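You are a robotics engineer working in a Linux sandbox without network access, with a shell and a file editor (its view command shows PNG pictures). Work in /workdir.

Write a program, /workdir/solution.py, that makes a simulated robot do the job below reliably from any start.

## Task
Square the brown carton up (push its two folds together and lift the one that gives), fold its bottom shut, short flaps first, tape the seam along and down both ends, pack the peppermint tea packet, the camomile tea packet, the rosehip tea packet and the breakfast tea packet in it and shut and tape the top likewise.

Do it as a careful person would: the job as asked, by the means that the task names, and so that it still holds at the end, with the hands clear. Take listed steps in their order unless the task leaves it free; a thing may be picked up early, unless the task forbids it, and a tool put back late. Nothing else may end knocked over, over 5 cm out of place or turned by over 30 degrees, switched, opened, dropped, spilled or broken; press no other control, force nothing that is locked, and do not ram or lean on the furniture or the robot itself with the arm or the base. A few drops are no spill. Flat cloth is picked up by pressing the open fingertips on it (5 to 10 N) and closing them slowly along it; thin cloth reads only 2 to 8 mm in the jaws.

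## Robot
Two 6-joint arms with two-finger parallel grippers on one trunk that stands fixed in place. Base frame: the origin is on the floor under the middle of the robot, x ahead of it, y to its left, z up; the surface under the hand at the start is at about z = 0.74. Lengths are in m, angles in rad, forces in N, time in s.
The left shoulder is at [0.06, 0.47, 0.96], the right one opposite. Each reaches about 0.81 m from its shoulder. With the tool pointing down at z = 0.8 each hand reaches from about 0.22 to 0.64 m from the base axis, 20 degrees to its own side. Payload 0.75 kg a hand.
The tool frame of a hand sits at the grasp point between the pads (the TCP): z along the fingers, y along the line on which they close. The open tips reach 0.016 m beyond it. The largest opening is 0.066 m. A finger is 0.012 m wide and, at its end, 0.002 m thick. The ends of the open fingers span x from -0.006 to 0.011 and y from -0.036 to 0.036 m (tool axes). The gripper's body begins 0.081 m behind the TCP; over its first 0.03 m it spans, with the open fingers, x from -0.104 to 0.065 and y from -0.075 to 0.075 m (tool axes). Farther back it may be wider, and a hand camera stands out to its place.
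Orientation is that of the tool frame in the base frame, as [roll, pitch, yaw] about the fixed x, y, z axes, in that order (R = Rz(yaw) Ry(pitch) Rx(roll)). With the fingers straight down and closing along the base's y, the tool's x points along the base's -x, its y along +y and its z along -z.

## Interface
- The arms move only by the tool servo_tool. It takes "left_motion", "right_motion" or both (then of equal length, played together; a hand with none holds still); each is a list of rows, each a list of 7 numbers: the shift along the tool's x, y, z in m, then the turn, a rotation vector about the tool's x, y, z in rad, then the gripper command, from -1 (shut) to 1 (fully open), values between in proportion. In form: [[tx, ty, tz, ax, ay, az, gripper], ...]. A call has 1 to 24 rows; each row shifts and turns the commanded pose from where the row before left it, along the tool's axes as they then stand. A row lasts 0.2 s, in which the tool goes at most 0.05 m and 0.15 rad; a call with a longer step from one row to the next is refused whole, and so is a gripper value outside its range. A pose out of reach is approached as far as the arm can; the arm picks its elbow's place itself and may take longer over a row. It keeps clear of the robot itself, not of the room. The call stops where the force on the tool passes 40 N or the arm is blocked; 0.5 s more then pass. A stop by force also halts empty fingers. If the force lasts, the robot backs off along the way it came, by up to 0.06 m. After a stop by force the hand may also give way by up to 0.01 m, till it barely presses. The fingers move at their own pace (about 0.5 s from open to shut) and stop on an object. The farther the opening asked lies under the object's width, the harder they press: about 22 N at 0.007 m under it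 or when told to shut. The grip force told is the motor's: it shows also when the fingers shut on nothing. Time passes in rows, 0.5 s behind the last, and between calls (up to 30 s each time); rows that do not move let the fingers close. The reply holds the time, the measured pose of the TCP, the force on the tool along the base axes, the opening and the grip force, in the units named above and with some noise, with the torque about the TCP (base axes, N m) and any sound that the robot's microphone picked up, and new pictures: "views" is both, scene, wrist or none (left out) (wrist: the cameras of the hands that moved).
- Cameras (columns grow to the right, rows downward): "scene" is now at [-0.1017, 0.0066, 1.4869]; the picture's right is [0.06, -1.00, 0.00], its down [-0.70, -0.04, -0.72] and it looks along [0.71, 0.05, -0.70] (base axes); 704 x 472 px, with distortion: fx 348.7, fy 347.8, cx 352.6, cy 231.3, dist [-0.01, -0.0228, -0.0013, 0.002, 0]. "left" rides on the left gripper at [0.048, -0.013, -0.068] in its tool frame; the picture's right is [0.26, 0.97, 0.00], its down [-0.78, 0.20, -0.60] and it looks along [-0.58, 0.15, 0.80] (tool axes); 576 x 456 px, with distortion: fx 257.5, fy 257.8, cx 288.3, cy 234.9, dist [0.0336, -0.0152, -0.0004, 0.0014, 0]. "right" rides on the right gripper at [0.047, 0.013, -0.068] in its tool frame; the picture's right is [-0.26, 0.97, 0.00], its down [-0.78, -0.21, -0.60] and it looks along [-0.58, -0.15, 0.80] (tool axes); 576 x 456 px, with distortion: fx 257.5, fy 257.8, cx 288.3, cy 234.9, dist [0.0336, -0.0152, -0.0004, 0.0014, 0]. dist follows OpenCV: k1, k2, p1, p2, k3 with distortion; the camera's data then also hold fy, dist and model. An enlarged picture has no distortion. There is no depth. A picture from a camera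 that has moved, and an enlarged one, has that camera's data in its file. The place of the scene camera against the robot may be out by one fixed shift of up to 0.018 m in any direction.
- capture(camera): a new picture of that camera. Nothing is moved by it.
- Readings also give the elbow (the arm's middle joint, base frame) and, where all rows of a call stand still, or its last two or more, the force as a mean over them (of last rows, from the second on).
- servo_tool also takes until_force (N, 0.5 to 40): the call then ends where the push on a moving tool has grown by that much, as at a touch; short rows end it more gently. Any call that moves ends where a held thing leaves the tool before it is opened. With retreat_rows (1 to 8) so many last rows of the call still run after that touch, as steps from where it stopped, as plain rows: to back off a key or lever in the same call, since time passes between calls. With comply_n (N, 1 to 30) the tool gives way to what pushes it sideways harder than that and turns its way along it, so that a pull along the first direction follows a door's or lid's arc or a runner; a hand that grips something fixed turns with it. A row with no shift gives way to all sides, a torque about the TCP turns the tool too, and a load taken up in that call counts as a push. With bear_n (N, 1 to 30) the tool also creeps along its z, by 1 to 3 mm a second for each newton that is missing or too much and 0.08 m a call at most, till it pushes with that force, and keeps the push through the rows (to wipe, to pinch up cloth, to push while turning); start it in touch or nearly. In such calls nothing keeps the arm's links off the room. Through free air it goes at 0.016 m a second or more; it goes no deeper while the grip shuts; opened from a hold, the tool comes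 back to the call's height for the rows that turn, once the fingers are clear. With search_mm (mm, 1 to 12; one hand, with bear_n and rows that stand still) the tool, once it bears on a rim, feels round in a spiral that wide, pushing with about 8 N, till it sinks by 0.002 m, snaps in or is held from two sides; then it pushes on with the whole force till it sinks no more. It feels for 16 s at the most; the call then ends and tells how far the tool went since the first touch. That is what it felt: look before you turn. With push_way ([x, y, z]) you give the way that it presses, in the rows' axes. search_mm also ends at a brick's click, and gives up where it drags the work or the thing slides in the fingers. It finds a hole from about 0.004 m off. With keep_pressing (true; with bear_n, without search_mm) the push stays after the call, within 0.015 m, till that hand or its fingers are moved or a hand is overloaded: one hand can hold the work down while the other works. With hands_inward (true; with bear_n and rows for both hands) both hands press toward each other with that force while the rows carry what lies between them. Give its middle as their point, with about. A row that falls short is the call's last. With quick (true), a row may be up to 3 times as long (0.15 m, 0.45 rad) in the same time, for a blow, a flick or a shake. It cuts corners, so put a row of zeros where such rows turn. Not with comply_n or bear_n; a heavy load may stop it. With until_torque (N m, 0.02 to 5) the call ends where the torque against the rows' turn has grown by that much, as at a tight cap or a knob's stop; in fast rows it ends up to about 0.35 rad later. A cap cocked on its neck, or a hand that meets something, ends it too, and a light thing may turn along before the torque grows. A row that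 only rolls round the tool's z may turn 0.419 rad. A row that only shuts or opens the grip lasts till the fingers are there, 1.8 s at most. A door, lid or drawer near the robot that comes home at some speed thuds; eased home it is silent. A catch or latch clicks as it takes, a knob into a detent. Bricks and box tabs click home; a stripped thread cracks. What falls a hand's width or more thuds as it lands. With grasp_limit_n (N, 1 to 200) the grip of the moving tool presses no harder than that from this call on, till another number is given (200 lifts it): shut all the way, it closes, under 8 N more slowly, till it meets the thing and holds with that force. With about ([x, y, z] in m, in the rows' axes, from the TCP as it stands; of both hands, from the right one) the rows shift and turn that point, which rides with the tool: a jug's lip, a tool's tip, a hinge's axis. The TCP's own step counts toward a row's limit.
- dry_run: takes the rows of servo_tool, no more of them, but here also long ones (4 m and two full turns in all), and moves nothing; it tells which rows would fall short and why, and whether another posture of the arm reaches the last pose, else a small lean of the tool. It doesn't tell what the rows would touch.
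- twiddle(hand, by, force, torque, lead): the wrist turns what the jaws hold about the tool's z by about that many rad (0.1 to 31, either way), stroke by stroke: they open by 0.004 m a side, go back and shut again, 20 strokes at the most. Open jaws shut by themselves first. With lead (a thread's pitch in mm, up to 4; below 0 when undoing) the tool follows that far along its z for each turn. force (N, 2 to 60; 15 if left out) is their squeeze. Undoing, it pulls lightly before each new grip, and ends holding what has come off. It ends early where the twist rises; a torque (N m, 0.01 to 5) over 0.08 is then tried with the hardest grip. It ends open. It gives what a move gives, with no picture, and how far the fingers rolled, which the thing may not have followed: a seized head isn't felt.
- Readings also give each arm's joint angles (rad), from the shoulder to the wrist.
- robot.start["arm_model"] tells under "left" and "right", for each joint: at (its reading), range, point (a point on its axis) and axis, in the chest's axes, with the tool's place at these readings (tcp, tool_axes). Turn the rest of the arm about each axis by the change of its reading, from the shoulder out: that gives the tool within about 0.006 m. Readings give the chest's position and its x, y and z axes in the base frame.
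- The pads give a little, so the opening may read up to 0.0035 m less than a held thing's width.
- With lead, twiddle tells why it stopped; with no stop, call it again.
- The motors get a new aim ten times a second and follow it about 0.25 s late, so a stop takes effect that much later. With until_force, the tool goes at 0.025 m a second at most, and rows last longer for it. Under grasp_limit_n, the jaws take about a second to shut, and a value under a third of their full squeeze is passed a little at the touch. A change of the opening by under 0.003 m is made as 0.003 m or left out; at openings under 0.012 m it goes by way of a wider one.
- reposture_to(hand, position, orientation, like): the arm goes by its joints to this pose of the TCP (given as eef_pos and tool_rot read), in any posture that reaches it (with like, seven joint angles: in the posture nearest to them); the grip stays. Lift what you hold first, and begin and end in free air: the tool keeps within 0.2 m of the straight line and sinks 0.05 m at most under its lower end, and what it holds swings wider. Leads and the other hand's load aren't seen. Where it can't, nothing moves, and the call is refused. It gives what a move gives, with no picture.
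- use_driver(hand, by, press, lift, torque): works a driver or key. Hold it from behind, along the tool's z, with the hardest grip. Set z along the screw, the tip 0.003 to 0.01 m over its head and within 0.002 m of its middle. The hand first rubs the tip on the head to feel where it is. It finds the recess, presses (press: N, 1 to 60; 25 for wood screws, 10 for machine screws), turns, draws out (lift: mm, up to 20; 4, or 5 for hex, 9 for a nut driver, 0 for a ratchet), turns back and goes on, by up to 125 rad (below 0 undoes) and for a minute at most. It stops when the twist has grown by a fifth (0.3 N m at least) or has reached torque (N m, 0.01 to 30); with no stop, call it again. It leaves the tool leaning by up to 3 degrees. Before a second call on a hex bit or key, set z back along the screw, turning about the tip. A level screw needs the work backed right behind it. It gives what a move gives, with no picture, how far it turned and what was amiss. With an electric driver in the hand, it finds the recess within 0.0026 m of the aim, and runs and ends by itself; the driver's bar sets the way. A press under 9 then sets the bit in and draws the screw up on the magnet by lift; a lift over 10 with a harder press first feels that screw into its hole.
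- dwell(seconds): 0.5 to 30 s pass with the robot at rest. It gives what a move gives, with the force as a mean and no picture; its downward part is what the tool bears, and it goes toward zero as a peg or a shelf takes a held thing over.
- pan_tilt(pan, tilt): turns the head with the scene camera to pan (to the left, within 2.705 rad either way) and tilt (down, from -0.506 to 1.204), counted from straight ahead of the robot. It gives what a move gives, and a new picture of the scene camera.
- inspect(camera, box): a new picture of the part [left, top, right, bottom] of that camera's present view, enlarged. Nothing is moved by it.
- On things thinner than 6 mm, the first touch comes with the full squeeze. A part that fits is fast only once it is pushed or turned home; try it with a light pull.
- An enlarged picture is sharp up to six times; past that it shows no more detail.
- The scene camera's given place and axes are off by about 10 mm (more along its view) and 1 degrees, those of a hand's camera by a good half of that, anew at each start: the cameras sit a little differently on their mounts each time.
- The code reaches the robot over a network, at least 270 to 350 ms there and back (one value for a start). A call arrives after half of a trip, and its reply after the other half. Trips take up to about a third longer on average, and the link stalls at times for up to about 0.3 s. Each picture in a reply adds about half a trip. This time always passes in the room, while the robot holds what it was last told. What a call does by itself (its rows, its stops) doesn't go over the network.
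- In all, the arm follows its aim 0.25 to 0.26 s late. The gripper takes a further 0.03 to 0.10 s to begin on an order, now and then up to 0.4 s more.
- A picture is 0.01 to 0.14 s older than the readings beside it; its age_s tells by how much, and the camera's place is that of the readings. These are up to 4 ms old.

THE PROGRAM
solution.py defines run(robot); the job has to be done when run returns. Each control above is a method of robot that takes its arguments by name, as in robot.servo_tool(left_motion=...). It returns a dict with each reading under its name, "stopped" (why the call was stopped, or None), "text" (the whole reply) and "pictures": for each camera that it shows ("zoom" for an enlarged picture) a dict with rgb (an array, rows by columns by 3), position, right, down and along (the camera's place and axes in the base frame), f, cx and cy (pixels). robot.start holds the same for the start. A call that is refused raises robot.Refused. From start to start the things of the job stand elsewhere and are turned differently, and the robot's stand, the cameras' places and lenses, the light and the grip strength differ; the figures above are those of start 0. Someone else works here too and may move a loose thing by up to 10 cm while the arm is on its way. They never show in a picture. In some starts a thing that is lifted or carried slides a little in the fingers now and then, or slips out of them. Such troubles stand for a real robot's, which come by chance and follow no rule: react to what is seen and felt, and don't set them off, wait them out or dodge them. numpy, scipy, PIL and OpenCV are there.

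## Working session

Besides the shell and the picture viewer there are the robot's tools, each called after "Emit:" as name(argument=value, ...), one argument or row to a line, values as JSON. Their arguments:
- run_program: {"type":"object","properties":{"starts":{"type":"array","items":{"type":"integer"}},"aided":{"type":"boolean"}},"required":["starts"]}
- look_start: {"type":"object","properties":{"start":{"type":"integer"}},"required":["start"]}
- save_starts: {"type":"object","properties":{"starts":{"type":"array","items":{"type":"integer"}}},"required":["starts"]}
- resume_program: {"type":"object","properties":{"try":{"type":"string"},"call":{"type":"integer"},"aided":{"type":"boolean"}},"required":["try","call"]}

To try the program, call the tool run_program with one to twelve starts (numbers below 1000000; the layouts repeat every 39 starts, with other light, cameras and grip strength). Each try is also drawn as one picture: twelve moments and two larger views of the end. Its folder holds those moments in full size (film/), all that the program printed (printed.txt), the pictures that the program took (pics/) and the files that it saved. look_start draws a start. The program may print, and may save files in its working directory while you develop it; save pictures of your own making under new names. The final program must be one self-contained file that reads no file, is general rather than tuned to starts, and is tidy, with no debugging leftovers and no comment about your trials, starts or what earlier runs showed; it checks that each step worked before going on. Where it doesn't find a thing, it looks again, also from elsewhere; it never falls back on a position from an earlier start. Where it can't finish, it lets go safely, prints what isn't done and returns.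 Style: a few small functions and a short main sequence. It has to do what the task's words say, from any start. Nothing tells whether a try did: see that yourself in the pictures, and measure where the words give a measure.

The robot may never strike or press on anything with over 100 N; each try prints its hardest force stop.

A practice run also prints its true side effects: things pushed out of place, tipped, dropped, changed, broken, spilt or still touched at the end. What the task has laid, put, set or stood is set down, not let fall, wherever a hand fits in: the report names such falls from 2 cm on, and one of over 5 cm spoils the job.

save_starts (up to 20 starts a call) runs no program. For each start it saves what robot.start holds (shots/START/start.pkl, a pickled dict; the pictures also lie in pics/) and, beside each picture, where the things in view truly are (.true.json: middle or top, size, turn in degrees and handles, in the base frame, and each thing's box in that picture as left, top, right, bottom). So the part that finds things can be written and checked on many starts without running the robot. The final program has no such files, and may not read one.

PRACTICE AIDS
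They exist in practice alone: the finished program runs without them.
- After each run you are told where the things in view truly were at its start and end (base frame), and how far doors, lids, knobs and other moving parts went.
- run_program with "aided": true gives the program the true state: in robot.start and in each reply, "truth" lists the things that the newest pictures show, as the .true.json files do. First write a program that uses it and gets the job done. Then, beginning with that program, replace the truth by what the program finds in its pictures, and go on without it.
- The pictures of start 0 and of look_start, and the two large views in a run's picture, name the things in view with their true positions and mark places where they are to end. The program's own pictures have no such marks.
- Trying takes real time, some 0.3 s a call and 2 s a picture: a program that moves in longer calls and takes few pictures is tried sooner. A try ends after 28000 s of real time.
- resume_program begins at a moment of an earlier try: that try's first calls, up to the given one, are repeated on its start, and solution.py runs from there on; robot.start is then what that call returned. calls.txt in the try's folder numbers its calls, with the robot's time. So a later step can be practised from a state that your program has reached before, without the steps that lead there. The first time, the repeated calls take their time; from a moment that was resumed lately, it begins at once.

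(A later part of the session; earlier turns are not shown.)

```bash
cd /workdir && cat src/c_vision.py src/d_things.py
```

```text
# ---------------------------------------------------------------- cameras

HEAD = dict(pan=-0.12, tilt=0.85)
OVERLOOK = np.array([0.7, -0.2, 1.2, 0.0, 1.2, 0.0])
CELL = 0.00125
GRID = np.stack(np.broadcast_arrays(np.arange(0.15, 0.9, CELL), np.arange(-0.9, 0.6, CELL)[:, None], TABLE), -1)
COLOURS = {  # hue, its tolerance, least and greatest saturation
    "card": (31, 8, 0.22, 0.6), "tape": (29, 9, 0.58, 1), "red": (3, 11, 0.2, 1),
    "yellow": (51, 11, 0.3, 1), "green": (130, 30, 0.11, 1), "blue": (217, 14, 0.2, 1)}

# A thing as found: the variant and figures of its shape, its middle, and points at which its colour showed.
Sighting = namedtuple("Sighting", "variant figures middle marks")


def given_place(picture):
    return pose(picture["position"], Rotation.from_matrix(np.c_[picture["right"], picture["down"], picture["along"]]).as_matrix())


def hits(camera, rays, height=TABLE):
    """Where rays, given in a camera's axes, meet a level plane."""
    rays = rays @ camera[:3, :3].T
    return camera[:3, 3] + rays * (height - camera[2, 3]) / rays[..., 2:]


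def grown(mask, pixels):
    return cv2.dilate(mask.astype(np.uint8), np.ones((2 * pixels + 1, 2 * pixels + 1))) > 0


class View:
    """A picture with its camera's true place, its colours balanced on the table's grey."""

    def __init__(self, picture, place, grey):
        self.place, self.rgb = place, (picture["rgb"] / grey).astype(np.float32)
        self.lens = np.array([[picture["f"], 0, picture["cx"]], [0, picture.get("fy", picture["f"]), picture["cy"]], [0, 0, 1]])
        self.distortion = np.array(picture.get("dist", np.zeros(5)), float)
        self.hue, self.saturation, self.value = cv2.split(cv2.cvtColor(cv2.GaussianBlur(self.rgb, (0, 0), 0.7), cv2.COLOR_RGB2HSV))
        self.plain = (self.saturation < 0.2) & (self.value > 0.55)

    def pixels(self, points):
        x, y, z = np.moveaxis(apply(inv(self.place), points), -1, 0)
        x, y = x / np.maximum(z, 0.004), y / np.maximum(z, 0.004)
        (k1, k2, p1, p2, _), r2 = self.distortion, np.minimum(x * x + y * y, 2.5)
        swell = 1 + k1 * r2 + k2 * r2 * r2 + 2 * (p1 * y + p2 * x)
        return np.stack([x * swell + p2 * r2, y * swell + p1 * r2], -1) * self.lens.diagonal()[:2] + self.lens[:2, 2]

    def from_above(self, image):
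        return cv2.remap(image.astype(np.float32), self.pixels(GRID).astype(np.float32), None, cv2.INTER_LINEAR)

    def coloured(self, colour):
        hue, tolerance, least, most = COLOURS[colour]
        return ((np.abs((self.hue - hue + 180) % 360 - 180) < tolerance) & (self.value > 0.2)
                & (self.saturation > least) & (self.saturation <= most))

    def rays(self, pixels):
        rays = cv2.undistortPoints(np.array(pixels, float).reshape(-1, 1, 2), self.lens, self.distortion)[:, 0]
        return np.c_[rays, np.ones(len(rays))]

    def share(self, mask, points):
        """The share of the points that fall on a mask."""
        return cv2.remap(mask.astype(np.float32), self.pixels(points)[None].astype(np.float32), None, cv2.INTER_NEAREST).mean()

    def patch(self, colour, height, allowed, least):
        """The place and filled outline of the largest patch of a colour, of at least that area, at an allowed place."""
        mask = cv2.morphologyEx(self.coloured(colour).astype(np.uint8), cv2.MORPH_CLOSE, np.ones((3, 3)))
        outlines, _ = cv2.findContours(cv2.medianBlur(mask, 3), cv2.RETR_EXTERNAL, cv2.CHAIN_APPROX_NONE)
        for outline in sorted(outlines, key=cv2.contourArea, reverse=True)[:20]:
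            filled = cv2.drawContours(0 * mask, [outline], 0, 1, cv2.FILLED)
            place, hull = hits(self.place, self.rays(cv2.findNonZero(filled).mean(0))[0], height), cv2.convexHull(outline)
            depth = apply(inv(self.place), place)[2]
            if depth > 0 and allowed(place) and cv2.contourArea(hull) * (depth / self.lens[0, 0]) ** 2 > least:
                return place, cv2.fillConvexPoly(filled, hull, 1) > 0
        raise Trouble(f"nothing {colour} is in sight")

    def outline(self, solids):
        mask = np.zeros(self.plain.shape, np.uint8)
        for points in solids:
            cv2.fillConvexPoly(mask, cv2.convexHull((self.pixels(points) * 16).astype(np.int32)), 1, shift=4)
        return mask

    def fit(self, mask, shape, guesses, steps, variants=(None,)):
        """The variant and the figures with which a shape covers most of the mask and least of the bare background."""
        votes = cv2.GaussianBlur(np.where(mask, mask, -0.05 - 0.95 * self.plain).astype(np.float32), (0, 0), 1.5)

        def cost(figures, variant):
            outline = self.outline(shape(variant, *figures))
            return -cv2.mean(votes, outline)[0] * cv2.countNonZero(outline)

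        def improved(figures, variant, size):
            simplex = figures + size * np.vstack([np.zeros(len(steps)), np.diag(steps)])
            return minimize(cost, figures, (variant,), "Nelder-Mead", options=dict(initial_simplex=simplex, maxfev=25 * len(steps))).x, variant

        for size in (1, -0.5, 0.2):
            starts = sorted(product(guesses, variants), key=lambda start: cost(*start))[:3]
            figures, variant = min((improved(*start, size) for start in starts), key=lambda result: cost(*result))
            guesses = [figures]
        return variant, figures

    def sight(self, mask, shape, *search):
        """Fit a shape, and see that it agrees with the picture and lies within it."""
        variant, figures = self.fit(mask, shape, *search)
        solids, mask = shape(variant, *figures), mask > 0
        inside, middle = self.outline(solids) > 0, np.vstack(solids).min(0) / 2 + np.vstack(solids).max(0) / 2
        marks = np.argwhere(inside & ~grown(~mask | self.plain, 1))[:, ::-1]
        require(len(marks) and inside.sum() == inside[1:-1, 1:-1].sum() and mask[inside].mean() > 0.45
                and (self.plain & ~mask)[inside].mean() < 0.13 and mask[grown(inside, 8) & ~grown(inside, 3)].mean() < 0.33,
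                "a thing does not show in its shape")
        marks = apply(self.place, self.rays(marks[::1 + len(marks) // 2000]) * apply(inv(self.place), middle)[2])
        return Sighting(variant, figures, middle, marks)


class Eyes:
    """The three cameras."""

    def __init__(self, rig):
        self.rig, self.scene, self.table = rig, rig.reply["pictures"]["scene"], None
        self.greys = {name: np.full(3, 128.0) for name in ("scene", "left", "right")}
        self.mounts = [inv(arm.nominal(rig.readings(arm))) @ given_place(rig.reply["pictures"][arm.name]) for arm in rig.arms]
        self.assume(np.zeros(42))

    def assume(self, errors):
        """Take on errors: of the scene camera's place and, for each arm, of its joints, camera and shoulder."""
        self.correction = from_six(errors[:6])
        for arm, mount, (offsets, camera, shoulder) in zip(self.rig.arms, self.mounts, errors[6:].reshape(2, 3, 6)):
            arm.joints, arm.offsets = arm.joints - arm.offsets + offsets, offsets.copy()
            arm.mount, arm.base = mount @ from_six(camera), arm.shoulder @ from_six(shoulder)

    def of_scene(self, picture):
        return View(picture, given_place(picture) @ self.correction, self.greys["scene"])

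    def of_hand(self, arm, picture, readings):
        return View(picture, arm.tool(readings + arm.offsets) @ arm.mount, self.greys[arm.name])

    def turn_head(self, pan=0.0):
        self.scene = self.rig.call("pan_tilt", pan=HEAD["pan"] + pan, tilt=HEAD["tilt"])["pictures"]["scene"]
        return self.of_scene(self.scene)

    def zoom(self, place, half):
        """An enlarged picture of the scene, reaching that far to either side of a place."""
        whole, size = self.of_scene(self.scene), np.array(self.scene["rgb"].shape[1::-1])
        reach = size * min(0.5, half * self.scene["f"] / apply(inv(whole.place), place)[2] / size[0])
        middle = np.clip(whole.pixels(place), reach, size - reach)
        box = [int(edge) for edge in (*(middle - reach), *(middle + reach))]
        return self.of_scene(self.rig.call("inspect", camera="scene", box=box)["pictures"]["zoom"])

    def hand(self, arm):
        picture = self.rig.call("capture", camera=arm.name)["pictures"][arm.name]
        return self.of_hand(arm, picture, self.rig.readings(arm))

    def wide_views(self):
        """Views of the whole table: by the head from three directions, then by each resting hand."""
        yield self.turn_head()
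        views = [self.turn_head(pan) for pan in (0.45, -0.45, 0)]
        yield from views[:2]
        for arm in self.rig.arms:
            if np.allclose(arm.joints, REST):
                self.rig.sweep({arm: OVERLOOK})
                view = self.hand(arm)
                self.rig.rest(arm)
                yield view


# ---------------------------------------------------------------- calibration on the table's speckles

LOOKOUTS = np.array([[-0.1, 0.4, 2.3, 1.6, 1.6, -1.7], [0.8, 0.5, 1.0, -0.4, 1.6, -2.2], [-0.1, -0.1, 2.3, 0.2, 0.6, -1.0],
                     [1.1, -0.1, 2.4, -0.8, 0.6, -0.9], [0.8, 0.1, 2.1, 0.6, 0.5, 0.8], [0.1, 0.7, 1.4, 1.3, 1.7, 1.9],
                     [0.1, -0.5, 2.1, 0.4, 1.1, 2.3], [0.9, 0.3, 2.0, -0.8, 1.2, 1.5]])


def speckles(view):
    """The table's fine pattern as seen from above, and where it shows."""
    rays, rgb = apply(inv(view.place), GRID), view.from_above(view.rgb)
    light, smooth = np.log(rgb.mean(2) + 0.04), cv2.blur(rgb, (5, 5))
    pattern = cv2.GaussianBlur(light, (0, 0), 1) - cv2.GaussianBlur(light, (0, 0), 4)
    unfit = ((np.abs(pattern) > 0.09) | (light < -0.65) | (smooth.min(2) < 0.7 * smooth.max(2))
             | (rays[..., 2] < 0.55 * np.linalg.norm(rays, axis=2)) | (rays[..., 2] > 0.002 * view.lens[0, 0]))
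    shown = 1 - grown(unfit, 5).astype(np.float32)
    pattern *= shown
    return pattern / np.sqrt(np.abs(cv2.blur(pattern ** 2, (41, 41))) / (cv2.blur(shown, (41, 41)) + 1e-3) + 1e-7), shown


def table_grey(views):
    central = (np.abs(GRID - (0.47, -0.15, TABLE)) < (0.12, 0.45, 1)).all(2)
    colours = np.vstack([view.from_above(view.rgb)[central][::7] for view in views])
    colours = colours[colours.min(1) > np.maximum(0.7 * colours.max(1), 0.35)]
    require(len(colours), "a camera does not show the table")
    return np.median(colours, axis=0)


def match_speckles(view, chart, reach, size=28):
    """Pairs of table places: where this view shows a patch of speckles, and where the chart does."""
    (pattern, shown), pairs = speckles(view), []
    for i, j in product(range(reach, len(chart) - size - reach, 18), range(reach, len(chart.T) - size - reach, 18)):
        if shown[i:i + size, j:j + size].mean() < 0.8:
            continue
        likeness = cv2.matchTemplate(chart[i - reach:i + size + reach, j - reach:j + size + reach], pattern[i:i + size, j:j + size], cv2.TM_CCORR)
        _, peak, _, (x, y) = cv2.minMaxLoc(likeness)
        if peak > 0.3 * size ** 2 and 0 < min(x, y) and max(x, y) < 2 * reach:
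            fine = [(a - c) / (2 * (a + c - 2 * b)) for a, b, c in (likeness[y, x - 1:x + 2], likeness[y - 1:y + 2, x])]
            here = GRID[i:i + size, j:j + size].mean((0, 1))
            pairs.append([here, here + CELL * np.array([x + fine[0] - reach, y + fine[1] - reach, 0])])
    if len(pairs) < 8:
        return []
    _, agree = cv2.estimateAffinePartial2D(*(np.array(pairs)[:, k, :2] * 1000 for k in (0, 1)), ransacReprojThreshold=5)
    return np.array(pairs)[agree.ravel() > 0]


def adjust(eyes, sightings, errors):
    """Find the errors of the cameras' and shoulders' places and of the joint readings under which all pictures agree."""
    spread = np.r_[np.repeat([0.012, 0.02], 3), np.tile(np.r_[0.03, 0.01, 0.01, np.repeat([0.06, 0.005, 0.01, 0.005, 0.008], 3)], 2)]

    def misses(errors):
        eyes.assume(errors)
        scene = given_place(eyes.scene) @ eyes.correction
        return [(hits(arm.tool(readings + arm.offsets) @ arm.mount, hand_rays) - hits(scene, scene_rays))[:, :2]
                for arm, readings, hand_rays, scene_rays in sightings]

    def residuals(errors):
        return np.r_[np.arcsinh(np.concatenate(misses(errors)).ravel() / 0.002) * 0.6, errors / spread]

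    errors = least_squares(residuals, errors, x_scale=spread, max_nfev=25).x
    return errors, [np.median(np.linalg.norm(miss, axis=1)) for miss in misses(errors)]


def calibrate(rig, eyes):
    """Let the hands' cameras find, from many postures, the speckles that the scene camera sees; these outline the table."""
    rig.reset(*rig.arms)
    eyes.greys["scene"] *= table_grey([eyes.turn_head()])
    zooms = [eyes.zoom(np.array([x, y, TABLE]), 0.27) for x in (0.35, 0.62) for y in (0.28, -0.1, -0.5)]
    shots, errors = [], np.zeros(42)
    for joints in LOOKOUTS:
        rig.sweep({arm: joints + arm.offsets for arm in rig.arms}, views="wrist")
        shots += [(arm, rig.reply["pictures"][arm.name], rig.readings(arm)) for arm in rig.arms]
    for arm in rig.arms:
        eyes.greys[arm.name] *= table_grey([eyes.of_hand(*shot) for shot in shots if shot[0] is arm])
    for reach in (72, 16, 5):
        patterns, shown = zip(*map(speckles, zooms))
        chart, sightings = sum(patterns) / np.maximum(sum(shown), 1), []
        for arm, picture, readings in shots:
            view = eyes.of_hand(arm, picture, readings)
            pairs = match_speckles(view, chart, reach)
            if len(pairs) >= 8:
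                pairs = pairs[::1 + len(pairs) // 60]
                sightings.append((arm, readings, apply(inv(view.place), pairs[:, 0]), apply(inv(zooms[0].place), pairs[:, 1])))
        require(len(sightings) >= 4, "the cameras do not make out the table")
        errors, misses = adjust(eyes, sightings, errors)
        for view in zooms:
            view.place = given_place(eyes.scene) @ eyes.correction
    require(np.sum(np.less(misses, 0.003)) >= 10, "the cameras and the arms do not agree")
    matched = np.vstack([hits(zooms[0].place, rays)[:, :2] for *_, rays in sightings]).astype(np.float32)
    eyes.table = cv2.convexHull(matched[(np.linalg.norm(matched - matched[:, None], axis=2) < 0.04).sum(1) > 4])
    rig.rest()


# ---------------------------------------------------------------- the things and their shapes

LENGTH, WIDTH, FLAP = 0.1115, 0.076, 0.076    # half the carton's length and width; the depth of a flap
ON_FLAPS, UPRIGHT = 0.908, 0.836              # height of the upper hinges, standing on open flaps or on the bottom
FLAP_STATES = (0, 0, 0, 0), (40, 0, 40, 0), (88, 20, 88, 0), (88, 45, 88, 0), (88, 45, 88, 45), (90, 90, 90, 90)
PACKETS = {"peppermint tea": "green", "camomile tea": "yellow", "rosehip tea": "red", "breakfast tea": "blue"}
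PACKET = np.array([0.042, 0.024, 0.019])      # half sizes
GUN_LEVEL, PINCH = TABLE + 0.029, np.array([-0.045, -0.0165, -0.01])
ROLL, ROLLER, HANDLE = shift(0.0375, 0.0075), shift(0.1415, -0.0505), shift(-0.0885, -0.0165)


def standing(x, y, yaw, z=TABLE):
    return shift(x, y, z) @ turn(Z, yaw)


def block(T, half):
    return apply(T, np.array(list(product((-1, 1), repeat=3))) * half)


def carton_shape(B, depth, shear=0, flaps=(0, 0, 0, 0)):
    """The walls and the upper flaps. B lies level with the upper hinges, its x along the seam."""
    across = WIDTH * heading(90 - shear)
    rim = np.array([a * LENGTH * X + b * across for a, b in ((1, -1), (1, 1), (-1, 1), (-1, -1))]) * [1.01, 1.015, 1]
    solids = [np.r_[rim, rim - depth * Z]]
    for k, angle in enumerate(flaps):
        ends = rim[[k, k - 3]] + 0.004 * (k % 2) * Z
        solids.append(np.r_[ends, ends - FLAP * lean(heading(90 * k), angle)])
    return [apply(B, points) for points in solids]


def lying(flat, angle):
    """The frame B, bottom flaps foremost, of a carton that lies on its front wall and is opened by an angle."""
    return flat @ shift(0, -0.044, 0.002) @ turn(X, 90) @ pose(WIDTH * heading(angle))


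def gun_shape(G):
    roll = [0.055 * heading(angle) + z * Z for angle in range(0, 360, 15) for z in (-0.026, 0.026)]
    return [apply(G @ ROLL, roll), block(G @ HANDLE, (0.065, 0.011, 0.017))]


def gap(points, T, half):
    """The distance from a block to the nearest of the points."""
    return np.linalg.norm(np.maximum(np.abs(apply(inv(T), points)) - half, 0), axis=1).min()


class Bench(Eyes):
    """Finds the things on the table, and keeps the places where they are worked on."""

    def __init__(self, rig):
        super().__init__(rig)
        self.seen, self.packed = {}, []
        self.flat_place = self.station = self.packing_place = self.gun_place = self.depth = None

    def on_table(self, place):
        """How far a place lies within the table's edges."""
        return 0.025 + cv2.pointPolygonTest(self.table, (float(place[0]), float(place[1])), True)

    def seek(self, name, sight, half):
        """Find a thing in a close view of its last place or, failing that, of where a wide view shows it."""
        def attempt(view):
            try:
                return sight(view)
            except Trouble:
                return None

        for view in chain([None], self.wide_views()):
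            rough = attempt(view) if view else self.seen.get(name)
            found = rough and (attempt(self.zoom(rough.middle, half)) or (view and rough))
            if found:
                self.seen[name] = found
                return found.variant, found.figures
        raise Trouble(f"the {name} is nowhere to be seen")

    def expect(self, name, T):
        self.seen[name] = self.seen[name]._replace(middle=T[:3, 3])

    def confirm(self, name):
        """See that a thing has not been moved since it was found."""
        _, _, middle, marks = self.seen[name]
        view = self.zoom(middle, 0.04 + np.ptp(marks, axis=0).max())
        require(view.share(view.plain, marks) < 0.04, f"the {name} has been moved")

    def lying_carton(self):
        """The pose of the carton's front wall on the table, and the angle by which the carton is opened."""
        def shape(angle, x, y, yaw):
            return carton_shape(lying(standing(x, y, yaw), angle), ON_FLAPS - TABLE, 90 - angle)

        def sight(view):
            place, _ = view.patch("card", TABLE + 0.03, lambda place: self.on_table(place) > -0.02, 0.02)
            guesses = [(*(place - back * heading(yaw))[:2], yaw) for yaw in range(-170, 10, 12) for back in (0, WIDTH)]
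            found = view.sight(view.coloured("card"), shape, guesses, (0.015, 0.015, 6), (2, 14, 26, 38, 50, 62, 72, 83))
            flat = standing(*found.figures)
            dark = view.value < 0.8 * cv2.medianBlur(np.clip(view.value * 128, 0, 255).astype(np.uint8), 21) / 128
            slots = [view.share(dark, apply(flat, list(product(u + np.arange(-6, 7) * 0.001, np.linspace(-0.1, 0.1, 40), [0.009]))))
                     for u in (2 * WIDTH - LENGTH, LENGTH)]
            if found.variant == 2 and slots[1] > slots[0]:
                return found._replace(figures=(*apply(flat, 2 * WIDTH * X)[:2], found.figures[2] + 180))
            return found

        angle, figures = self.seek("carton", sight, 0.3)
        return standing(*figures), angle

    def carton(self, height):
        """The frame B of the standing carton, and the angles of its upper flaps as far as its outline tells."""
        def shape(flaps, x, y, yaw, shear):
            return carton_shape(standing(x, y, yaw, height), height - TABLE, shear * (height == ON_FLAPS and not flaps[1]), flaps)

        def sight(view):
            place, _ = view.patch("card", height - 0.04, lambda place: self.on_table(place) > -0.02, 0.02)
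            guesses = [(*place[:2], yaw, 0) for yaw in range(-105, 75, 15)]
            return view.sight(view.coloured("card") | view.coloured("tape"), shape, guesses, (0.015, 0.015, 8, 4), FLAP_STATES)

        flaps, (x, y, yaw, _) = self.seek("carton", sight, 0.32)
        return standing(x, y, yaw, height), flaps

    def packet(self, name):
        def shape(_, x, y, yaw):
            return [block(standing(x, y, yaw, TABLE + PACKET[2] + 0.004), PACKET - 0.004 * Z)]

        def sight(view):
            place, mask = view.patch(PACKETS[name], TABLE + 0.03, lambda place: place[1] > -0.24 and self.on_table(place) > -0.07, 0.0006)
            glare = view.plain & grown(view.value > 1.22, 1)
            return view.sight(np.maximum(mask, 0.3 * glare), shape, [(*place[:2], yaw) for yaw in range(0, 180, 15)], (0.008, 0.008, 10))

        self.seek(name, sight, 0.12)
        return self.last_packet(name)

    def last_packet(self, name):
        return standing(*self.seen[name].figures, TABLE + PACKET[2])

    def gun(self):
        def shape(_, x, y, yaw):
            return gun_shape(standing(x, y, yaw, GUN_LEVEL))

        def sight(view):
            place, _ = view.patch("red", TABLE + 0.05, lambda place: place[1] < -0.24 and self.on_table(place) > -0.1, 0.001)
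            guesses = [(*(standing(*place[:2], yaw) @ inv(part))[:2, 3], yaw) for yaw in range(-180, 180, 12) for part in (ROLL, HANDLE)]
            return view.sight(view.coloured("red") | view.coloured("tape"), shape, guesses, (0.008, 0.008, 6))

        return standing(*self.seek("tape gun", sight, 0.24)[1], GUN_LEVEL)

    def held_gun(self, arm, expected):
        """The gun's pose in the frame of the fingertips that hold it."""
        def slipped(along, across, droop, twist):
            return expected @ shift(along, 0, across) @ turned_about(PINCH, Y, droop) @ turned_about(PINCH, Z, twist)

        view, tips = self.hand(arm), self.rig.where(arm) @ inv(arm.frame) @ TIPS
        found = view.fit(view.coloured("red") | view.coloured("tape") | view.coloured("card"),
                         lambda _, *figures: gun_shape(tips @ slipped(*figures)), [(0, 0, 0, 0)], (0.004, 0.004, 4, 2))
        return slipped(*found[1])
```

```bash
cd /workdir && cat src/e_steps.py
```

```text
# ---------------------------------------------------------------- making room

FLAT = np.array([LENGTH + WIDTH, 0.124, 0.007])           # half sizes of the flat carton
BOX = np.array([LENGTH, WIDTH, UPRIGHT + 0.08 - TABLE])   # and of the open one, from the table up
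HAND = np.array([*product((-0.02, 0.02), np.linspace(-0.075, 0.075, 7), (-0.088, -0.113)),        # rail
                 *product((-0.11, -0.085, -0.06), (-0.024, 0.024), (-0.109, -0.15)),              # camera mount
                 *product((0.063,), (-0.024, 0.024), (-0.085, -0.106)),                           # camera
                 *product((-0.02, 0.02), (-0.052, 0.052), (-0.045,))])                            # finger roots
FINGERS = np.array(list(product((-0.008, 0.008), (-0.032, 0.032), (0,))))
JAWS_WIDE, JAWS_HOLD = opening(0.062), opening(0.03)


def survey(rig, bench):
    """Choose the places of work, clear of the table's edge and of the tape gun."""
    edge = next(x for x in np.arange(0.2, 0.4, 0.005) if bench.on_table((x, -0.1)) > 0 or x > 0.335)
    x = max(0.385, edge + 0.095)
    right_fold = max(np.vstack(gun_shape(bench.gun()))[:, 1].max() + 0.15, -0.45)
    bench.flat_place = standing(x + 0.005, right_fold + LENGTH + 2 * WIDTH, -90)
    bench.station = standing(x, -0.12, -35)
    bench.packing_place = standing(x, 0.7 * (x - 0.385), 0)
    bench.depth = x + 0.15


def hand_fits(T, packets, others=()):
    return (all(gap(apply(T, FINGERS), P, PACKET) > 0.005 and gap(apply(T, HAND), P, PACKET) > 0.01 for P in packets)
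            and all(gap(apply(T, HAND), *other) > 0.012 for other in (*others, (shift(-0.3), (0.49, 1, 0.835))))
            and apply(T, HAND)[:, 2].min() > TABLE + 0.015)


def packet_grips(P, leans=(0,), rolls=(0,), turns=(-1,), reaches=(0.027,)):
    """Hand poses on a packet; by default upright ones near either end, with the camera mount beyond that end."""
    return [P @ turn(Z, end) @ shift(-reach, 0, 0.004 - abs(roll) / 6000) @ turn(X, roll) @ pointing((0, 0, 0), lean(X, degrees), way * Y)
            for roll, degrees, reach, way, end in product(rolls, leans, reaches, turns, (0, 180))]


def fetching(arm, bench, P, packets):
    """Ways to pick up a packet such that it can be lowered into the carton."""
    def raised(T):
        return pose((*(0.85 * T[:2, 3] + 0.15 * arm.base[:2, 3]), 0.985), T[:3, :3])

    return [[Goal(shift(z=0.09) @ T, JAWS_WIDE), Goal(T, JAWS_HOLD), shift(z=0.06) @ T, raised(T)]
            for T in packet_grips(P) if hand_fits(T, packets, [(bench.packing_place, BOX)])]


def lies_well(rig, bench, P, packets, zones, margin):
    points = apply(P, list(product(np.linspace(-1, 1, 5), (-1, 0, 1), (-1,))) * PACKET)
    return (all(gap(points, *zone) > margin for zone in (*zones, (bench.packing_place, BOX + 0.01)))
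            and rig.left.choose(fetching(rig.left, bench, P, packets)))


def free_spots(rig, bench, P, packets, zones):
    """Places where a packet is out of the way and easy to pick up, the nearest first."""
    spots = [standing(*spot, P[2, 3]) for spot in product(np.arange(0.26, 0.6, 0.015), np.arange(0.1, 0.5, 0.015), range(-180, 180, 45))]
    for S in sorted(spots, key=lambda S: np.linalg.norm((S - P)[:2, 3]) + 0.03 * np.linalg.norm((S - P)[:2, 0]) - 0.5 * S[1, 3]):
        points = apply(S, list(product(np.linspace(-1, 1, 5), (-1, 0, 1), (0,))) * PACKET)
        if (points[:, 0].max() < bench.depth and all(gap(points, other, PACKET) > 0.022 for other in packets)
                and min(map(bench.on_table, points)) > 0.012 and lies_well(rig, bench, S, packets, zones, 0.012)):
            yield S


def moving(rig, bench, P, packets, zones):
    """A way to carry a packet to a free spot, if there is one."""
    arm, up = rig.left, shift(z=0.055)
    grips = [T for T in packet_grips(P, (0, 25, 42), (0, 12, -12, 24, -24), (1, -1), (0, 0.025))
             if hand_fits(T, packets) and arm.choose([[T @ shift(z=-0.1), T, up @ T]])][:8]
    for S in free_spots(rig, bench, P, packets, zones) if grips else ():
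        ends = [(T, S @ inv(P) @ T) for T in grips if hand_fits(S @ inv(P) @ T, packets)]
        chosen = arm.choose([Goal(T @ shift(z=-0.1), JAWS_WIDE), Goal(T, JAWS_HOLD), up @ T, up @ E, shift(z=0.012) @ E,
                             Goal(E, JAWS_WIDE), E @ shift(z=-0.1)] for T, E in ends)
        if chosen:
            return chosen[0]
    return None


def pick_packet(rig, bench, name, ways):
    """Grip and lift a packet by one of the ways, and return the rest of that way."""
    path = rig.approach({rig.left: ways})
    bench.confirm(name)
    rig.move(path, slice(1), tolerance=0.009)
    rig.left.load = (0.3, np.zeros(3))
    rig.move(path, slice(1, 2))
    require(rig.width(rig.left) > 0.034, f"the {name} is not in the hand")
    return path[rig.left][2:]


def make_room(rig, bench, zones=()):
    """Move aside the packets that lie in one of the zones or cannot be packed from where they lie."""
    packets = {name: bench.packet(name) for name in PACKETS if name not in bench.packed}
    for name in 2 * sorted(packets, key=lambda name: -packets[name][1, 3]):
        P, others = packets[name], [packets[other] for other in packets if other != name]
        way = not lies_well(rig, bench, P, others, zones, 0.003) and moving(rig, bench, P, others, zones)
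        if way:
            rig.go(rig.left, *pick_packet(rig, bench, name, [way]))
            rig.left.load = EMPTY
            rig.rest(rig.left)
            bench.expect(name, way[-2].pose)
            packets[name] = bench.packet(name)


# ---------------------------------------------------------------- squaring the carton up

def apart(A, B):
    """The distance and the angle between two poses on the table."""
    return np.linalg.norm((A - B)[:2, 3]), abs(yaw_of(inv(A) @ B))


def dragging(arm, way, along, force):
    """Ways for a hand to press on the flat carton and take it through some poses."""
    out = unit((apply(way[0], along * X) + apply(way[-1], along * X) - 2 * arm.base[:3, 3]) * (1, 1, 0))
    for degrees in (0, 22, 42):
        T = inv(way[0]) @ pointing(apply(way[0], (along, 0, 0.011)), lean(out, degrees), np.cross(Z, out))
        yield [Goal(shift(z=0.03) @ way[0] @ T @ shift(z=-0.06), SHUT), shift(z=0.008) @ way[0] @ T,
               *(Goal(F @ T, push=-force * Z) for F in way), shift(z=0.008) @ way[-1] @ T, shift(z=0.03) @ way[-1] @ T @ shift(z=-0.06)]


def lay_ready(rig, bench):
    """Slide the flat carton to where both hands get at its folds."""
    goal, middle = bench.flat_place, shift(WIDTH)
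    zones = [(goal @ shift(-0.1), (0.065, FLAT[1], 0.1)), (goal @ shift(-0.1), (0.16, 0.04, 0.1)), (bench.station, BOX + 0.025)]
    for _ in range(5):
        flat, angle = bench.lying_carton()
        distance, skew = apart(flat @ middle, goal @ middle)
        turning = [between(flat @ middle, goal @ middle, part) @ inv(middle) for part in np.linspace(0, min(1, 50 / (skew + 1)), 4)]
        make_room(rig, bench, zones + [(F @ middle, FLAT + 0.012) for F in turning[1:]])
        if angle > 20 or (distance < 0.018 and skew < 7):
            return
        plans = {rig.left: list(dragging(rig.left, turning, -0.07, 6)), rig.right: list(dragging(rig.right, turning, 0.19, 6))}
        if skew < 4 or not all(arm.choose(ways) for arm, ways in plans.items()):
            plans = {rig.right: dragging(rig.right, [flat, pose((goal @ middle - flat @ middle)[:3, 3]) @ flat], 0.08, 6)}
        paths = rig.approach(plans)
        bench.confirm("carton")
        rig.move(paths, tolerance=0.03)
        rig.rest(*paths)
    raise Trouble("the flat carton does not slide into place")


def at_fold(flat, side, way, out=0.0, up=0.0, angle=0.0):
    """Shut fingers against the left (side 1) or right (side -1) fold of the lying carton, which is opened by an angle."""
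    fold = shift(-LENGTH) if side > 0 else shift(LENGTH, 0, 0.0025) @ turn(Y, -angle) @ shift(2 * WIDTH)
    return flat @ pointing(fold[:3, 3] + (-side * out, 0, up), lean(side * X, 40), way * Z)


def square_up(rig, bench):
    """Push the two folds together and lift the one that gives, so far over that the carton springs back square."""
    left, right = rig.arms
    flat, angle = bench.lying_carton()
    u, arc = flat[:3, 0], [a for a in (32, 45, 60, 75, 90, 105, 120, 136) if a > angle + 5]
    paths = rig.approach({
        left: [[Goal(at_fold(flat, 1, way, 0.05, 0.08), SHUT), at_fold(flat, 1, way, 0.012, 0.008)] for way in (1, -1)],
        right: [[Goal(at_fold(flat, -1, way, 0.02, 0.1, angle), SHUT), *(at_fold(flat, -1, way, angle=a) for a in (angle, *arc))]
                for way in (1, -1)]})
    bench.confirm("carton")
    ways = {arm: np.sign(paths[arm][0].pose[2, 1]) for arm in paths}

    def squeeze(angle, force, out=0.0):
        radial = -(flat @ turn(Y, -angle))[:3, 0] * force
        return {left: [Goal(at_fold(flat, 1, ways[left], out, 0.001), push=max(0, -radial @ u) * u - 3 * Z)],
                right: [Goal(at_fold(flat, -1, ways[right], out, rise, angle), push=radial)]}

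    rise = 0.0
    if angle < 20:
        touch = {arm: at_fold(flat, arm.side, ways[arm], 0.014, 0.0005 * arm.side - 0.001) for arm in paths}
        rig.move({arm: [shift(z=0.01) @ T, Goal(T, push=-4 * Z)] for arm, T in touch.items()})
        rise, angle = rig.miss(right)[2], 2
    rig.move(squeeze(angle, 0, 0.007))
    rig.settle(right)
    rig.move(squeeze(angle, 7))
    if angle < 20:
        rig.move(squeeze(12, 8))
        rig.move(squeeze(12, 17))
    for a in arc:
        if a < 80:
            rig.move(squeeze(a, 10))
        elif left.push.any():
            rig.go(left, at_fold(flat, 1, ways[left], 0.015, 0.008), at_fold(flat, 1, ways[left], 0.06, 0.1))
            rig.rest(left)
        if a > 80:
            rig.go(right, *squeeze(a, 4)[right])
    rig.go(right, *(squeeze(a, 2)[right][0] for a in (120, 100, 86)), at_fold(flat, -1, ways[right], 0.02, 0.1, 86))
    rig.rest(right)
    require(bench.lying_carton()[1] > 70, "the carton has not stayed square")


def stand_up(rig, bench):
    """Take the squared carton by its upper wall, and stand it on its top flaps."""
    arm = rig.right
    flat, angle = bench.lying_carton()
    B, v = lying(flat, angle), flat[:3, 1]
    wall = apply(B, WIDTH * heading(angle) - 0.005 * Z)

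    def ways():
        for way in (-1, 1):
            T, before = pointing(wall, v, way * Z), pointing(wall - 0.1 * v, lean(v, 68), way * Z)
            E = shift(z=ON_FLAPS - TABLE) @ bench.station @ turn(Z, 180) @ inv(B) @ T
            yield [Goal(shift(z=0.1) @ before, opening(0.045)), before, Goal(T, SHUT), shift(z=0.088) @ T,
                   pointing(E[:3, 3] + (0.09, 0, 0.08), -Z, way * v), shift(z=0.06) @ E, shift(z=0.012) @ E,
                   Goal(E, opening(0.026)), shift(z=0.15) @ E]

    path = rig.approach({arm: ways()})
    rig.move(path, slice(1))
    bench.confirm("carton")
    rig.move(path, slice(1, 2))
    arm.load = (0.9, 0.04 * Z)
    rig.move(path, slice(2, -3))
    require(rig.width(arm) > 0.001, "the carton is not in the hand")
    rig.move(path, slice(-3, None))
    arm.load = EMPTY
    rig.rest(arm)
    bench.expect("carton", shift(z=0.12) @ bench.station)


def bring_to(rig, bench, place, height):
    """Take the open carton by a long wall to a place, unless it stands there."""
    arm, goal = rig.right, shift(z=height - TABLE) @ place
    for _ in range(3):
        B, _ = bench.carton(height)
        if np.all(np.less(apart(B, goal), (0.016, 6))):
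            return B
        grips = [pointing((0, -WIDTH, -0.009), -Z, way * Y) for way in (1, -1)]
        path = rig.approach({arm: [[Goal(shift(z=0.15) @ B @ T, opening(0.03)), Goal(B @ T, SHUT), shift(z=0.01) @ B @ T,
                                    shift(z=0.01) @ goal @ T, Goal(shift(z=0.002) @ goal @ T, opening(0.026)), shift(z=0.15) @ goal @ T]
                                   for T in grips]})
        bench.confirm("carton")
        rig.move(path)
        rig.rest(arm)
        bench.expect("carton", shift(z=-0.03) @ goal)
    raise Trouble("the carton does not come to its place")


# ---------------------------------------------------------------- folding the flaps

SHORT_FORCE, LONG_FORCE = 2.6, 3.95   # N at the free edge that bend a flap


def hinge(B, side, along=0.0):
    """The frame on a flap's hinge, its x inward. The side is the direction of that wall from the middle, in degrees."""
    return B @ turn(Z, side + 180) @ (shift(-WIDTH, along, 0.004) if side % 180 else shift(-LENGTH, along))


def on_edge(H, skew, way, angle, force=0.0, up=0.0):
    """Shut fingers laid over a flap's free edge, bearing mostly downward so that the carton neither slides nor tips."""
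    sine, cosine = np.sin(np.radians(angle)), np.cos(np.radians(angle))
    down = force / max(sine, 1 / 3)
    inward = max(0, force * min(1, angle / 10) - down * sine) / max(cosine, 0.5)
    T = (H @ shift(z=up) @ turn(Y, angle) @ shift(z=FLAP) @ turn(Y, -5 - 0.9 * angle) @ turn(Z, skew)
         @ pointing((0, 0, 0), lean(X, 65), way * Z) @ shift(0, way * 0.0095, 0.016))
    return Goal(T, SHUT, inward * H[:3, 0] - down * Z)


def on_face(H, axes, radius, angle, force=0.0, up=0.0):
    """Fingertips on the outer face of a flap."""
    return Goal(pose(apply(H @ turn(Y, angle), (-0.003, 0, radius)) + up * Z, axes[:3, :3]), push=-force * Z)


def folding(H, skew, way, force, start, end):
    return ([on_edge(H, skew, way, start, up=up) for up in (0.07, 0.01)]
            + [on_edge(H, skew, way, angle, force) for angle in (start, *(a for a in (10, 20, 35, 55, 72) if start < a < end), end)])


def releasing(H, skew, way):
    return [on_edge(H, skew, way, angle, up=up) for angle, up in ((60, 0), (42, 0.003), (28, 0.03), (28, 0.08))]


def bend_short_flap(rig, bench, height, side):
    """Bend a short flap in, so that it springs back only halfway."""
    arm, B = rig.left if side else rig.right, bring_to(rig, bench, bench.station, height)
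    options = [(hinge(B, side, skew / 1000), skew, way) for skew in ((0, -20) if side else (-25, -35)) for way in (1, -1)]
    path = rig.approach({arm: [folding(*option, SHORT_FORCE, 0, 78) + releasing(*option) for option in options]})
    bench.confirm("carton")
    rig.move(path, slice(-4))
    rig.move(path, slice(-4, None))
    rig.rest(arm)


def hold_short_flaps(rig, bench, B):
    """Press both short flaps level, and wedge the open right hand between their edges."""
    left, right = rig.arms
    far, near = hinge(B, 0, 0.035), hinge(B, 180)
    stages = (20, 0, 0.08), (20, 0, 0.03), (35, 0, 0.002), (55, 0.4, 0), (75, 0.9, 0), (90, 1, 0), (98, 1, 0)

    def with_one_finger(way):
        goals = [on_face(far, B @ pointing(Z, -Z, way * X), 0.068, angle, 2.9 * share, up) for angle, share, up in stages]
        return [Goal(goal.pose @ shift(y=-0.034 * way), OPEN, goal.push) for goal in goals]

    def with_both(way):
        return [on_face(near, B @ pointing(Z, lean(X, 50), way * Z), 0.045, min(angle, 94), 4.4 * share, up)._replace(grip=SHUT)
                for angle, share, up in stages]

    paths = rig.approach({right: map(with_one_finger, (-1, 1)), left: map(with_both, (1, -1))})
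    bench.confirm("carton")
    rig.move(paths, tolerance=0.012)
    wedge = pose(apply(B, (0, -0.035, -0.01)), right.goal[:3, :3])
    rig.go(right, Goal(wedge, push=-3 * B[:3, 0] - 3 * Z), Goal(wedge, push=-4 * Z), speed=0.03)
    rig.go(left, shift(z=0.015) @ left.goal, shift(z=0.06) @ left.goal @ shift(z=-0.13))


def shut(rig, bench, height):
    """Fold the short flaps and then the long ones, and leave the left hand holding them."""
    left, right = rig.arms
    B, flaps = bench.carton(height)
    first, second = hinge(B, 90, -0.07), hinge(B, 270, -0.05)
    if flaps[1] < 15:
        hold_short_flaps(rig, bench, B)
    path = rig.approach({left: [folding(first, skew, way, LONG_FORCE, flaps[1], max(33, flaps[1]))
                                + [on_edge(first, skew, way, angle, force) for angle, force in ((45, 4), (60, 4), (75, 4), (89, 4), (89, 11))]
                                for skew in (0, 20, 35) for way in (-1, 1)]})
    rig.move(path, slice(-5), tolerance=0.012)
    if flaps[1] < 15:
        rig.go(right, shift(z=0.12) @ right.goal, pose(0.15 * Z - 0.07 * B[:3, 1]) @ right.goal)
    rig.move(path, slice(-5, -4))

    def second_flap(skew, way):
        axes = second @ turn(Z, skew) @ pointing(Z, lean(X, 45), way * Z)
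        return (folding(second, skew, way, LONG_FORCE, flaps[3], 80) + releasing(second, skew, way)[:-1]
                + [on_face(second, axes, 0.05, *stage) for stage in ((20, 0, 0.03), (40, 0, 0.003), (55, 2.5), (75, 5), (90, 8))])

    rig.move(rig.approach({right: [second_flap(skew, way) for skew in (0, 20, -20) for way in (-1, 1)]}), tolerance=0.012)
    rig.move(path, slice(-4, None), tolerance=0.01)
    rig.go(right, shift(z=0.015) @ right.goal, shift(z=0.03) @ right.goal @ shift(z=-0.1))
    rig.rest(right)


# ---------------------------------------------------------------- taping

GUN_WEIGHT, GUN_MIDDLE = 4.4, np.array([0.0265, 0, 0])

# The roller's way up one end, along the seam and down the other end, where tilting the gun brings the blade on.
# For each surface: the direction into it; then place along and above, tilt, twist in the grip, push ahead and down.
STRIP = ((X, ((-0.14, 0.06, -8), (-0.137, -0.066, -8), (-0.1253, -0.066, -6), (-0.1253, -0.066, -3, 5, 4.5, 0),
              (-0.1253, -0.047, -3, 5, 4.5, -1), (-0.1253, -0.009, -3, 5, 4.5, -1), (-0.13, -0.005, -3, 2), (-0.13, 0.026, 0, 1))),
         (-Z, ((-0.102, 0.026, 5), (-0.102, 0.012, 5, 0, 0, 6), (-0.03, 0.012, 10, 0, 1.5, 7))),
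         (-Z, ((0.103, 0.012, 25, 0, 1.5, 7), (0.103, 0.024, 30))),
         (-X, ((0.135, 0.024, 58), (0.135, -0.012, 58, -2), (0.1253, -0.012, 57, -2), (0.1253, -0.012, 55, -6, -4.5, 1.5),
               (0.1253, -0.028, 55, -6, -4.5, 2.5), (0.1253, -0.066, 55, -6, -4.5, 2.5), (0.1253, -0.06, 33, -4, -2, 0),
               (0.15, -0.03, 35), (0.15, 0.04, 20), (0, 0.07, 0))))


def rolling(B, into, along, above, tilt, twist=0, ahead=0, down=0):
    seam = B @ shift(0, 0.013, 0.006) @ turn(Z, 180)
    T = (seam @ shift(along, 0, above) @ turn(np.cross(Y, into), 3) @ pose(axes=np.c_[-Z, -X, Y]) @ turn(Z, tilt)
         @ turned_about(apply(inv(ROLLER), PINCH), Z, -twist))
    return Goal(T, push=ahead * seam[:3, 0] - down * Z)


def on_handle(degrees, along=-0.034, depth=0.022):
    return pointing((along, HANDLE[1, 3], -depth), lean(X, degrees), -Y)


def hovers(T):
    """Poses above a grip on the gun, the later ones with the nose higher."""
    return [shift(z=0.09) @ T @ turn(Y, degrees) for degrees in (10, 20, 30, 0)]


def take_gun(rig, bench):
    arm = rig.right
    bench.gun_place = bench.gun()
    T = bench.gun_place @ on_handle(38)
    path = rig.approach({arm: [[Goal(above, opening(0.043)), Goal(T, SHUT), above] for above in hovers(T)]})
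    bench.confirm("tape gun")
    rig.move(path, slice(1), tolerance=0.01)
    held = inv(on_handle(49, -0.038, 0.019))
    arm.load = (GUN_WEIGHT, apply(held, GUN_MIDDLE))
    rig.move(path, slice(1, 2))
    require(0.018 < rig.width(arm) < 0.026, "the tape gun is not in the hand")
    arm.frame, arm.load = TIPS @ bench.held_gun(arm, held) @ ROLLER, (GUN_WEIGHT, apply(inv(ROLLER), GUN_MIDDLE))


def return_gun(rig, bench):
    arm, level = rig.right, bench.gun_place @ ROLLER @ inv(rig.right.frame) @ TIPS
    arm.frame, arm.load = TIPS, (GUN_WEIGHT, apply(inv(level) @ bench.gun_place, GUN_MIDDLE))
    T = shift(z=-0.002) @ level @ turn(Y, -9)
    rig.move(rig.approach({arm: [[above, shift(z=0.006) @ T] for above in hovers(T)]}), tolerance=0.025)
    arm.load = EMPTY
    rig.go(arm, Goal(T, opening(0.043)), tolerance=0.025)
    rig.go(arm, arm.choose([T, above] for above in hovers(T))[0][-1])
    rig.rest(arm)


def tape(rig, bench, height):
    left, right = rig.arms
    B, _ = bench.carton(height)
    persist(rig, [right], take_gun, rig, bench)
    parts = [[rolling(B, into, *row) for row in rows] for into, rows in STRIP]
    aside = shift(-0.03, -0.15, 0.02)
    rig.approach({right: [[aside @ parts[0][0].pose, *chain(*parts)]]})
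    bench.confirm("carton")
    stuck = []
    for k, part in enumerate(parts):
        if k == 2:
            pin = pose(apply(B, (-0.03, 0.06, 0.006)), left.goal[:3, :3])
            rig.go(left, shift(z=0.02) @ left.goal, shift(z=0.02) @ pin, Goal(pin, push=-12 * Z))
        rips = rig.rips
        rig.go(right, *part, speed=0.03, tolerance=0.025)
        stuck.append(rig.rips > rips)
    rig.go(right, aside @ right.goal)
    rig.go(left, shift(z=0.02) @ left.goal, shift(z=0.05) @ left.goal @ shift(z=-0.1))
    rig.rest(left)
    return_gun(rig, bench)
    require(all(stuck), "the tape did not run off the roll")


# ---------------------------------------------------------------- turning over and packing

def clasping(side, way, C, roll, slope, out, force=0.0, up=0.0):
    """Open fingertips against a long wall. C lies on the axis through both hands."""
    T = shift(0, side * (WIDTH + 0.002 + out), up) @ turn(X, side * slope) @ turn(Y, roll) @ pointing((0, 0, 0), -side * Y, way * X)
    return Goal(C @ T, opening(0.06), -side * force * C[:3, 1])


def turning_over(side, way, start, end, roll):
    high, above = (pose((*C[:2, 3], 0.945), C[:3, :3]) for C in (start, end))
    stages = [(start, 0, 35, 0.06, 0, 0.1), (start, 0, 35, 0.02), (start, 0, 35, 0.003), (start, 0, 35, 0.003, 6), (high, 0, 25, 0.002, 6),
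              *((above, part, 0, 0, 6) for part in np.linspace(0, roll, 5)), (above, roll, 25, 0.002, 6),
              (end, roll, 35, 0.003, 6), (end, roll, 35, 0.003), (end, roll, 35, 0.03), (end, roll, 35, 0.06, 0, 0.14)]
    return [clasping(side, way, *stage) for stage in stages]


def turn_over(rig, bench):
    """Clasp the carton between both hands and turn it onto its taped bottom."""
    B, _ = bench.carton(ON_FLAPS)
    for along, roll in product((0, 0.025, 0.05, 0.072), (180, -180)):
        start, end = B @ shift(-along, 0, -0.076), bench.packing_place @ shift(along, 0, 0.082)
        plans = {arm: [turning_over(arm.side, way, start, end, roll) for way in (1, -1)] for arm in rig.arms}
        if all(arm.choose(ways) for arm, ways in plans.items()):
            break
    paths = rig.approach(plans)
    bench.confirm("carton")
    rig.move(paths, slice(3))
    rig.move(paths, slice(3, -4), speed=0.08)
    rig.move(paths, slice(-4, None))
    rig.rest()
    bench.expect("carton", shift(z=0.09) @ bench.packing_place)


# Along the carton, for each packet: where it is lowered, how far it pushes the earlier ones, and where it is let go.
SLOTS = (0.026, 0.026, 0.026), (-0.033, 0.033, -0.028), (0.024, -0.033, -0.031), (0.022, 0.022, 0.022)


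def in_carton(B, along, height):
    return B @ shift(along, -0.035, height - UPRIGHT) @ turn(Y, -250 * along) @ pointing((0, 0, 0), lean(-Y, 22), X)


def pack(rig, bench, name):
    arm, (enter, push, leave) = rig.left, SLOTS[len(bench.packed)]
    B = bring_to(rig, bench, bench.packing_place, UPRIGHT)
    others = [bench.last_packet(other) for other in PACKETS if other not in (name, *bench.packed)]
    rig.go(arm, *pick_packet(rig, bench, name, fetching(arm, bench, bench.packet(name), others)))
    path = rig.approach({arm: [[in_carton(B, enter, 0.99), in_carton(B, enter, 0.85), in_carton(B, enter, 0.8), in_carton(B, push, 0.8),
                                in_carton(B, leave, 0.8), Goal(in_carton(B, leave, 0.795), opening(0.057)), in_carton(B, leave, 0.85),
                                in_carton(B, 0, 0.99)]]})
    require(rig.width(arm) > 0.034, f"the {name} has slipped out")
    bench.confirm("carton")
    rig.move(path, slice(2), tolerance=0.012)
    rig.move(path, slice(2, None))
    arm.load = EMPTY
    bench.hand(arm)
    rig.rest(arm)
    bench.packed.append(name)


# ---------------------------------------------------------------- the job

def let_go(rig, arms):
    """Set down what the hands carry, and draw them back."""
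    for arm in arms:
        arm.frame = TIPS
        while arm.load[0] and rig.miss(arm)[2] < 0.006 and arm.goal[2, 3] > TABLE + 0.02:
            rig.go(arm, shift(z=-0.012) @ arm.goal, tolerance=1)
        arm.load = EMPTY
        if not np.allclose(arm.joints, REST, atol=0.1):
            rig.go(arm, Goal(arm.goal, opening(rig.width(arm) + 0.012)), arm.goal @ shift(z=-0.11), tolerance=1)
    rig.reset(*arms)


def persist(rig, arms, step, *arguments):
    """Try a step up to four times."""
    for tries_left in (3, 2, 1, 0):
        try:
            return step(*arguments)
        except Trouble as trouble:
            print(f"{step.__name__.replace('_', ' ')}: {trouble}")
            let_go(rig, arms)
            if not tries_left:
                raise


def seal(rig, bench, height):
    shut(rig, bench, height)
    tape(rig, bench, height)


STEPS = [("square the carton up", [(calibrate,), (survey,), (lay_ready,), (square_up,), (stand_up,)]),
         ("shut and tape the bottom", [(bend_short_flap, ON_FLAPS, 0), (bend_short_flap, ON_FLAPS, 180), (seal, ON_FLAPS)]),
         ("pack the tea", [(make_room,), (turn_over,), *((pack, name) for name in PACKETS)]),
         ("shut and tape the top", [(bend_short_flap, UPRIGHT, 0), (bend_short_flap, UPRIGHT, 180), (seal, UPRIGHT)])]


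def run(robot):
    rig = Rig(robot)
    bench = Bench(rig)
    for k, (_, steps) in enumerate(STEPS):
        try:
            for step, *arguments in steps:
                persist(rig, rig.arms, step, rig, bench, *arguments)
        except Trouble as trouble:
            print(f"Not done: {'; '.join(what for what, _ in STEPS[k:])} ({trouble}).")
            return
    print("The carton is packed and taped.")
```

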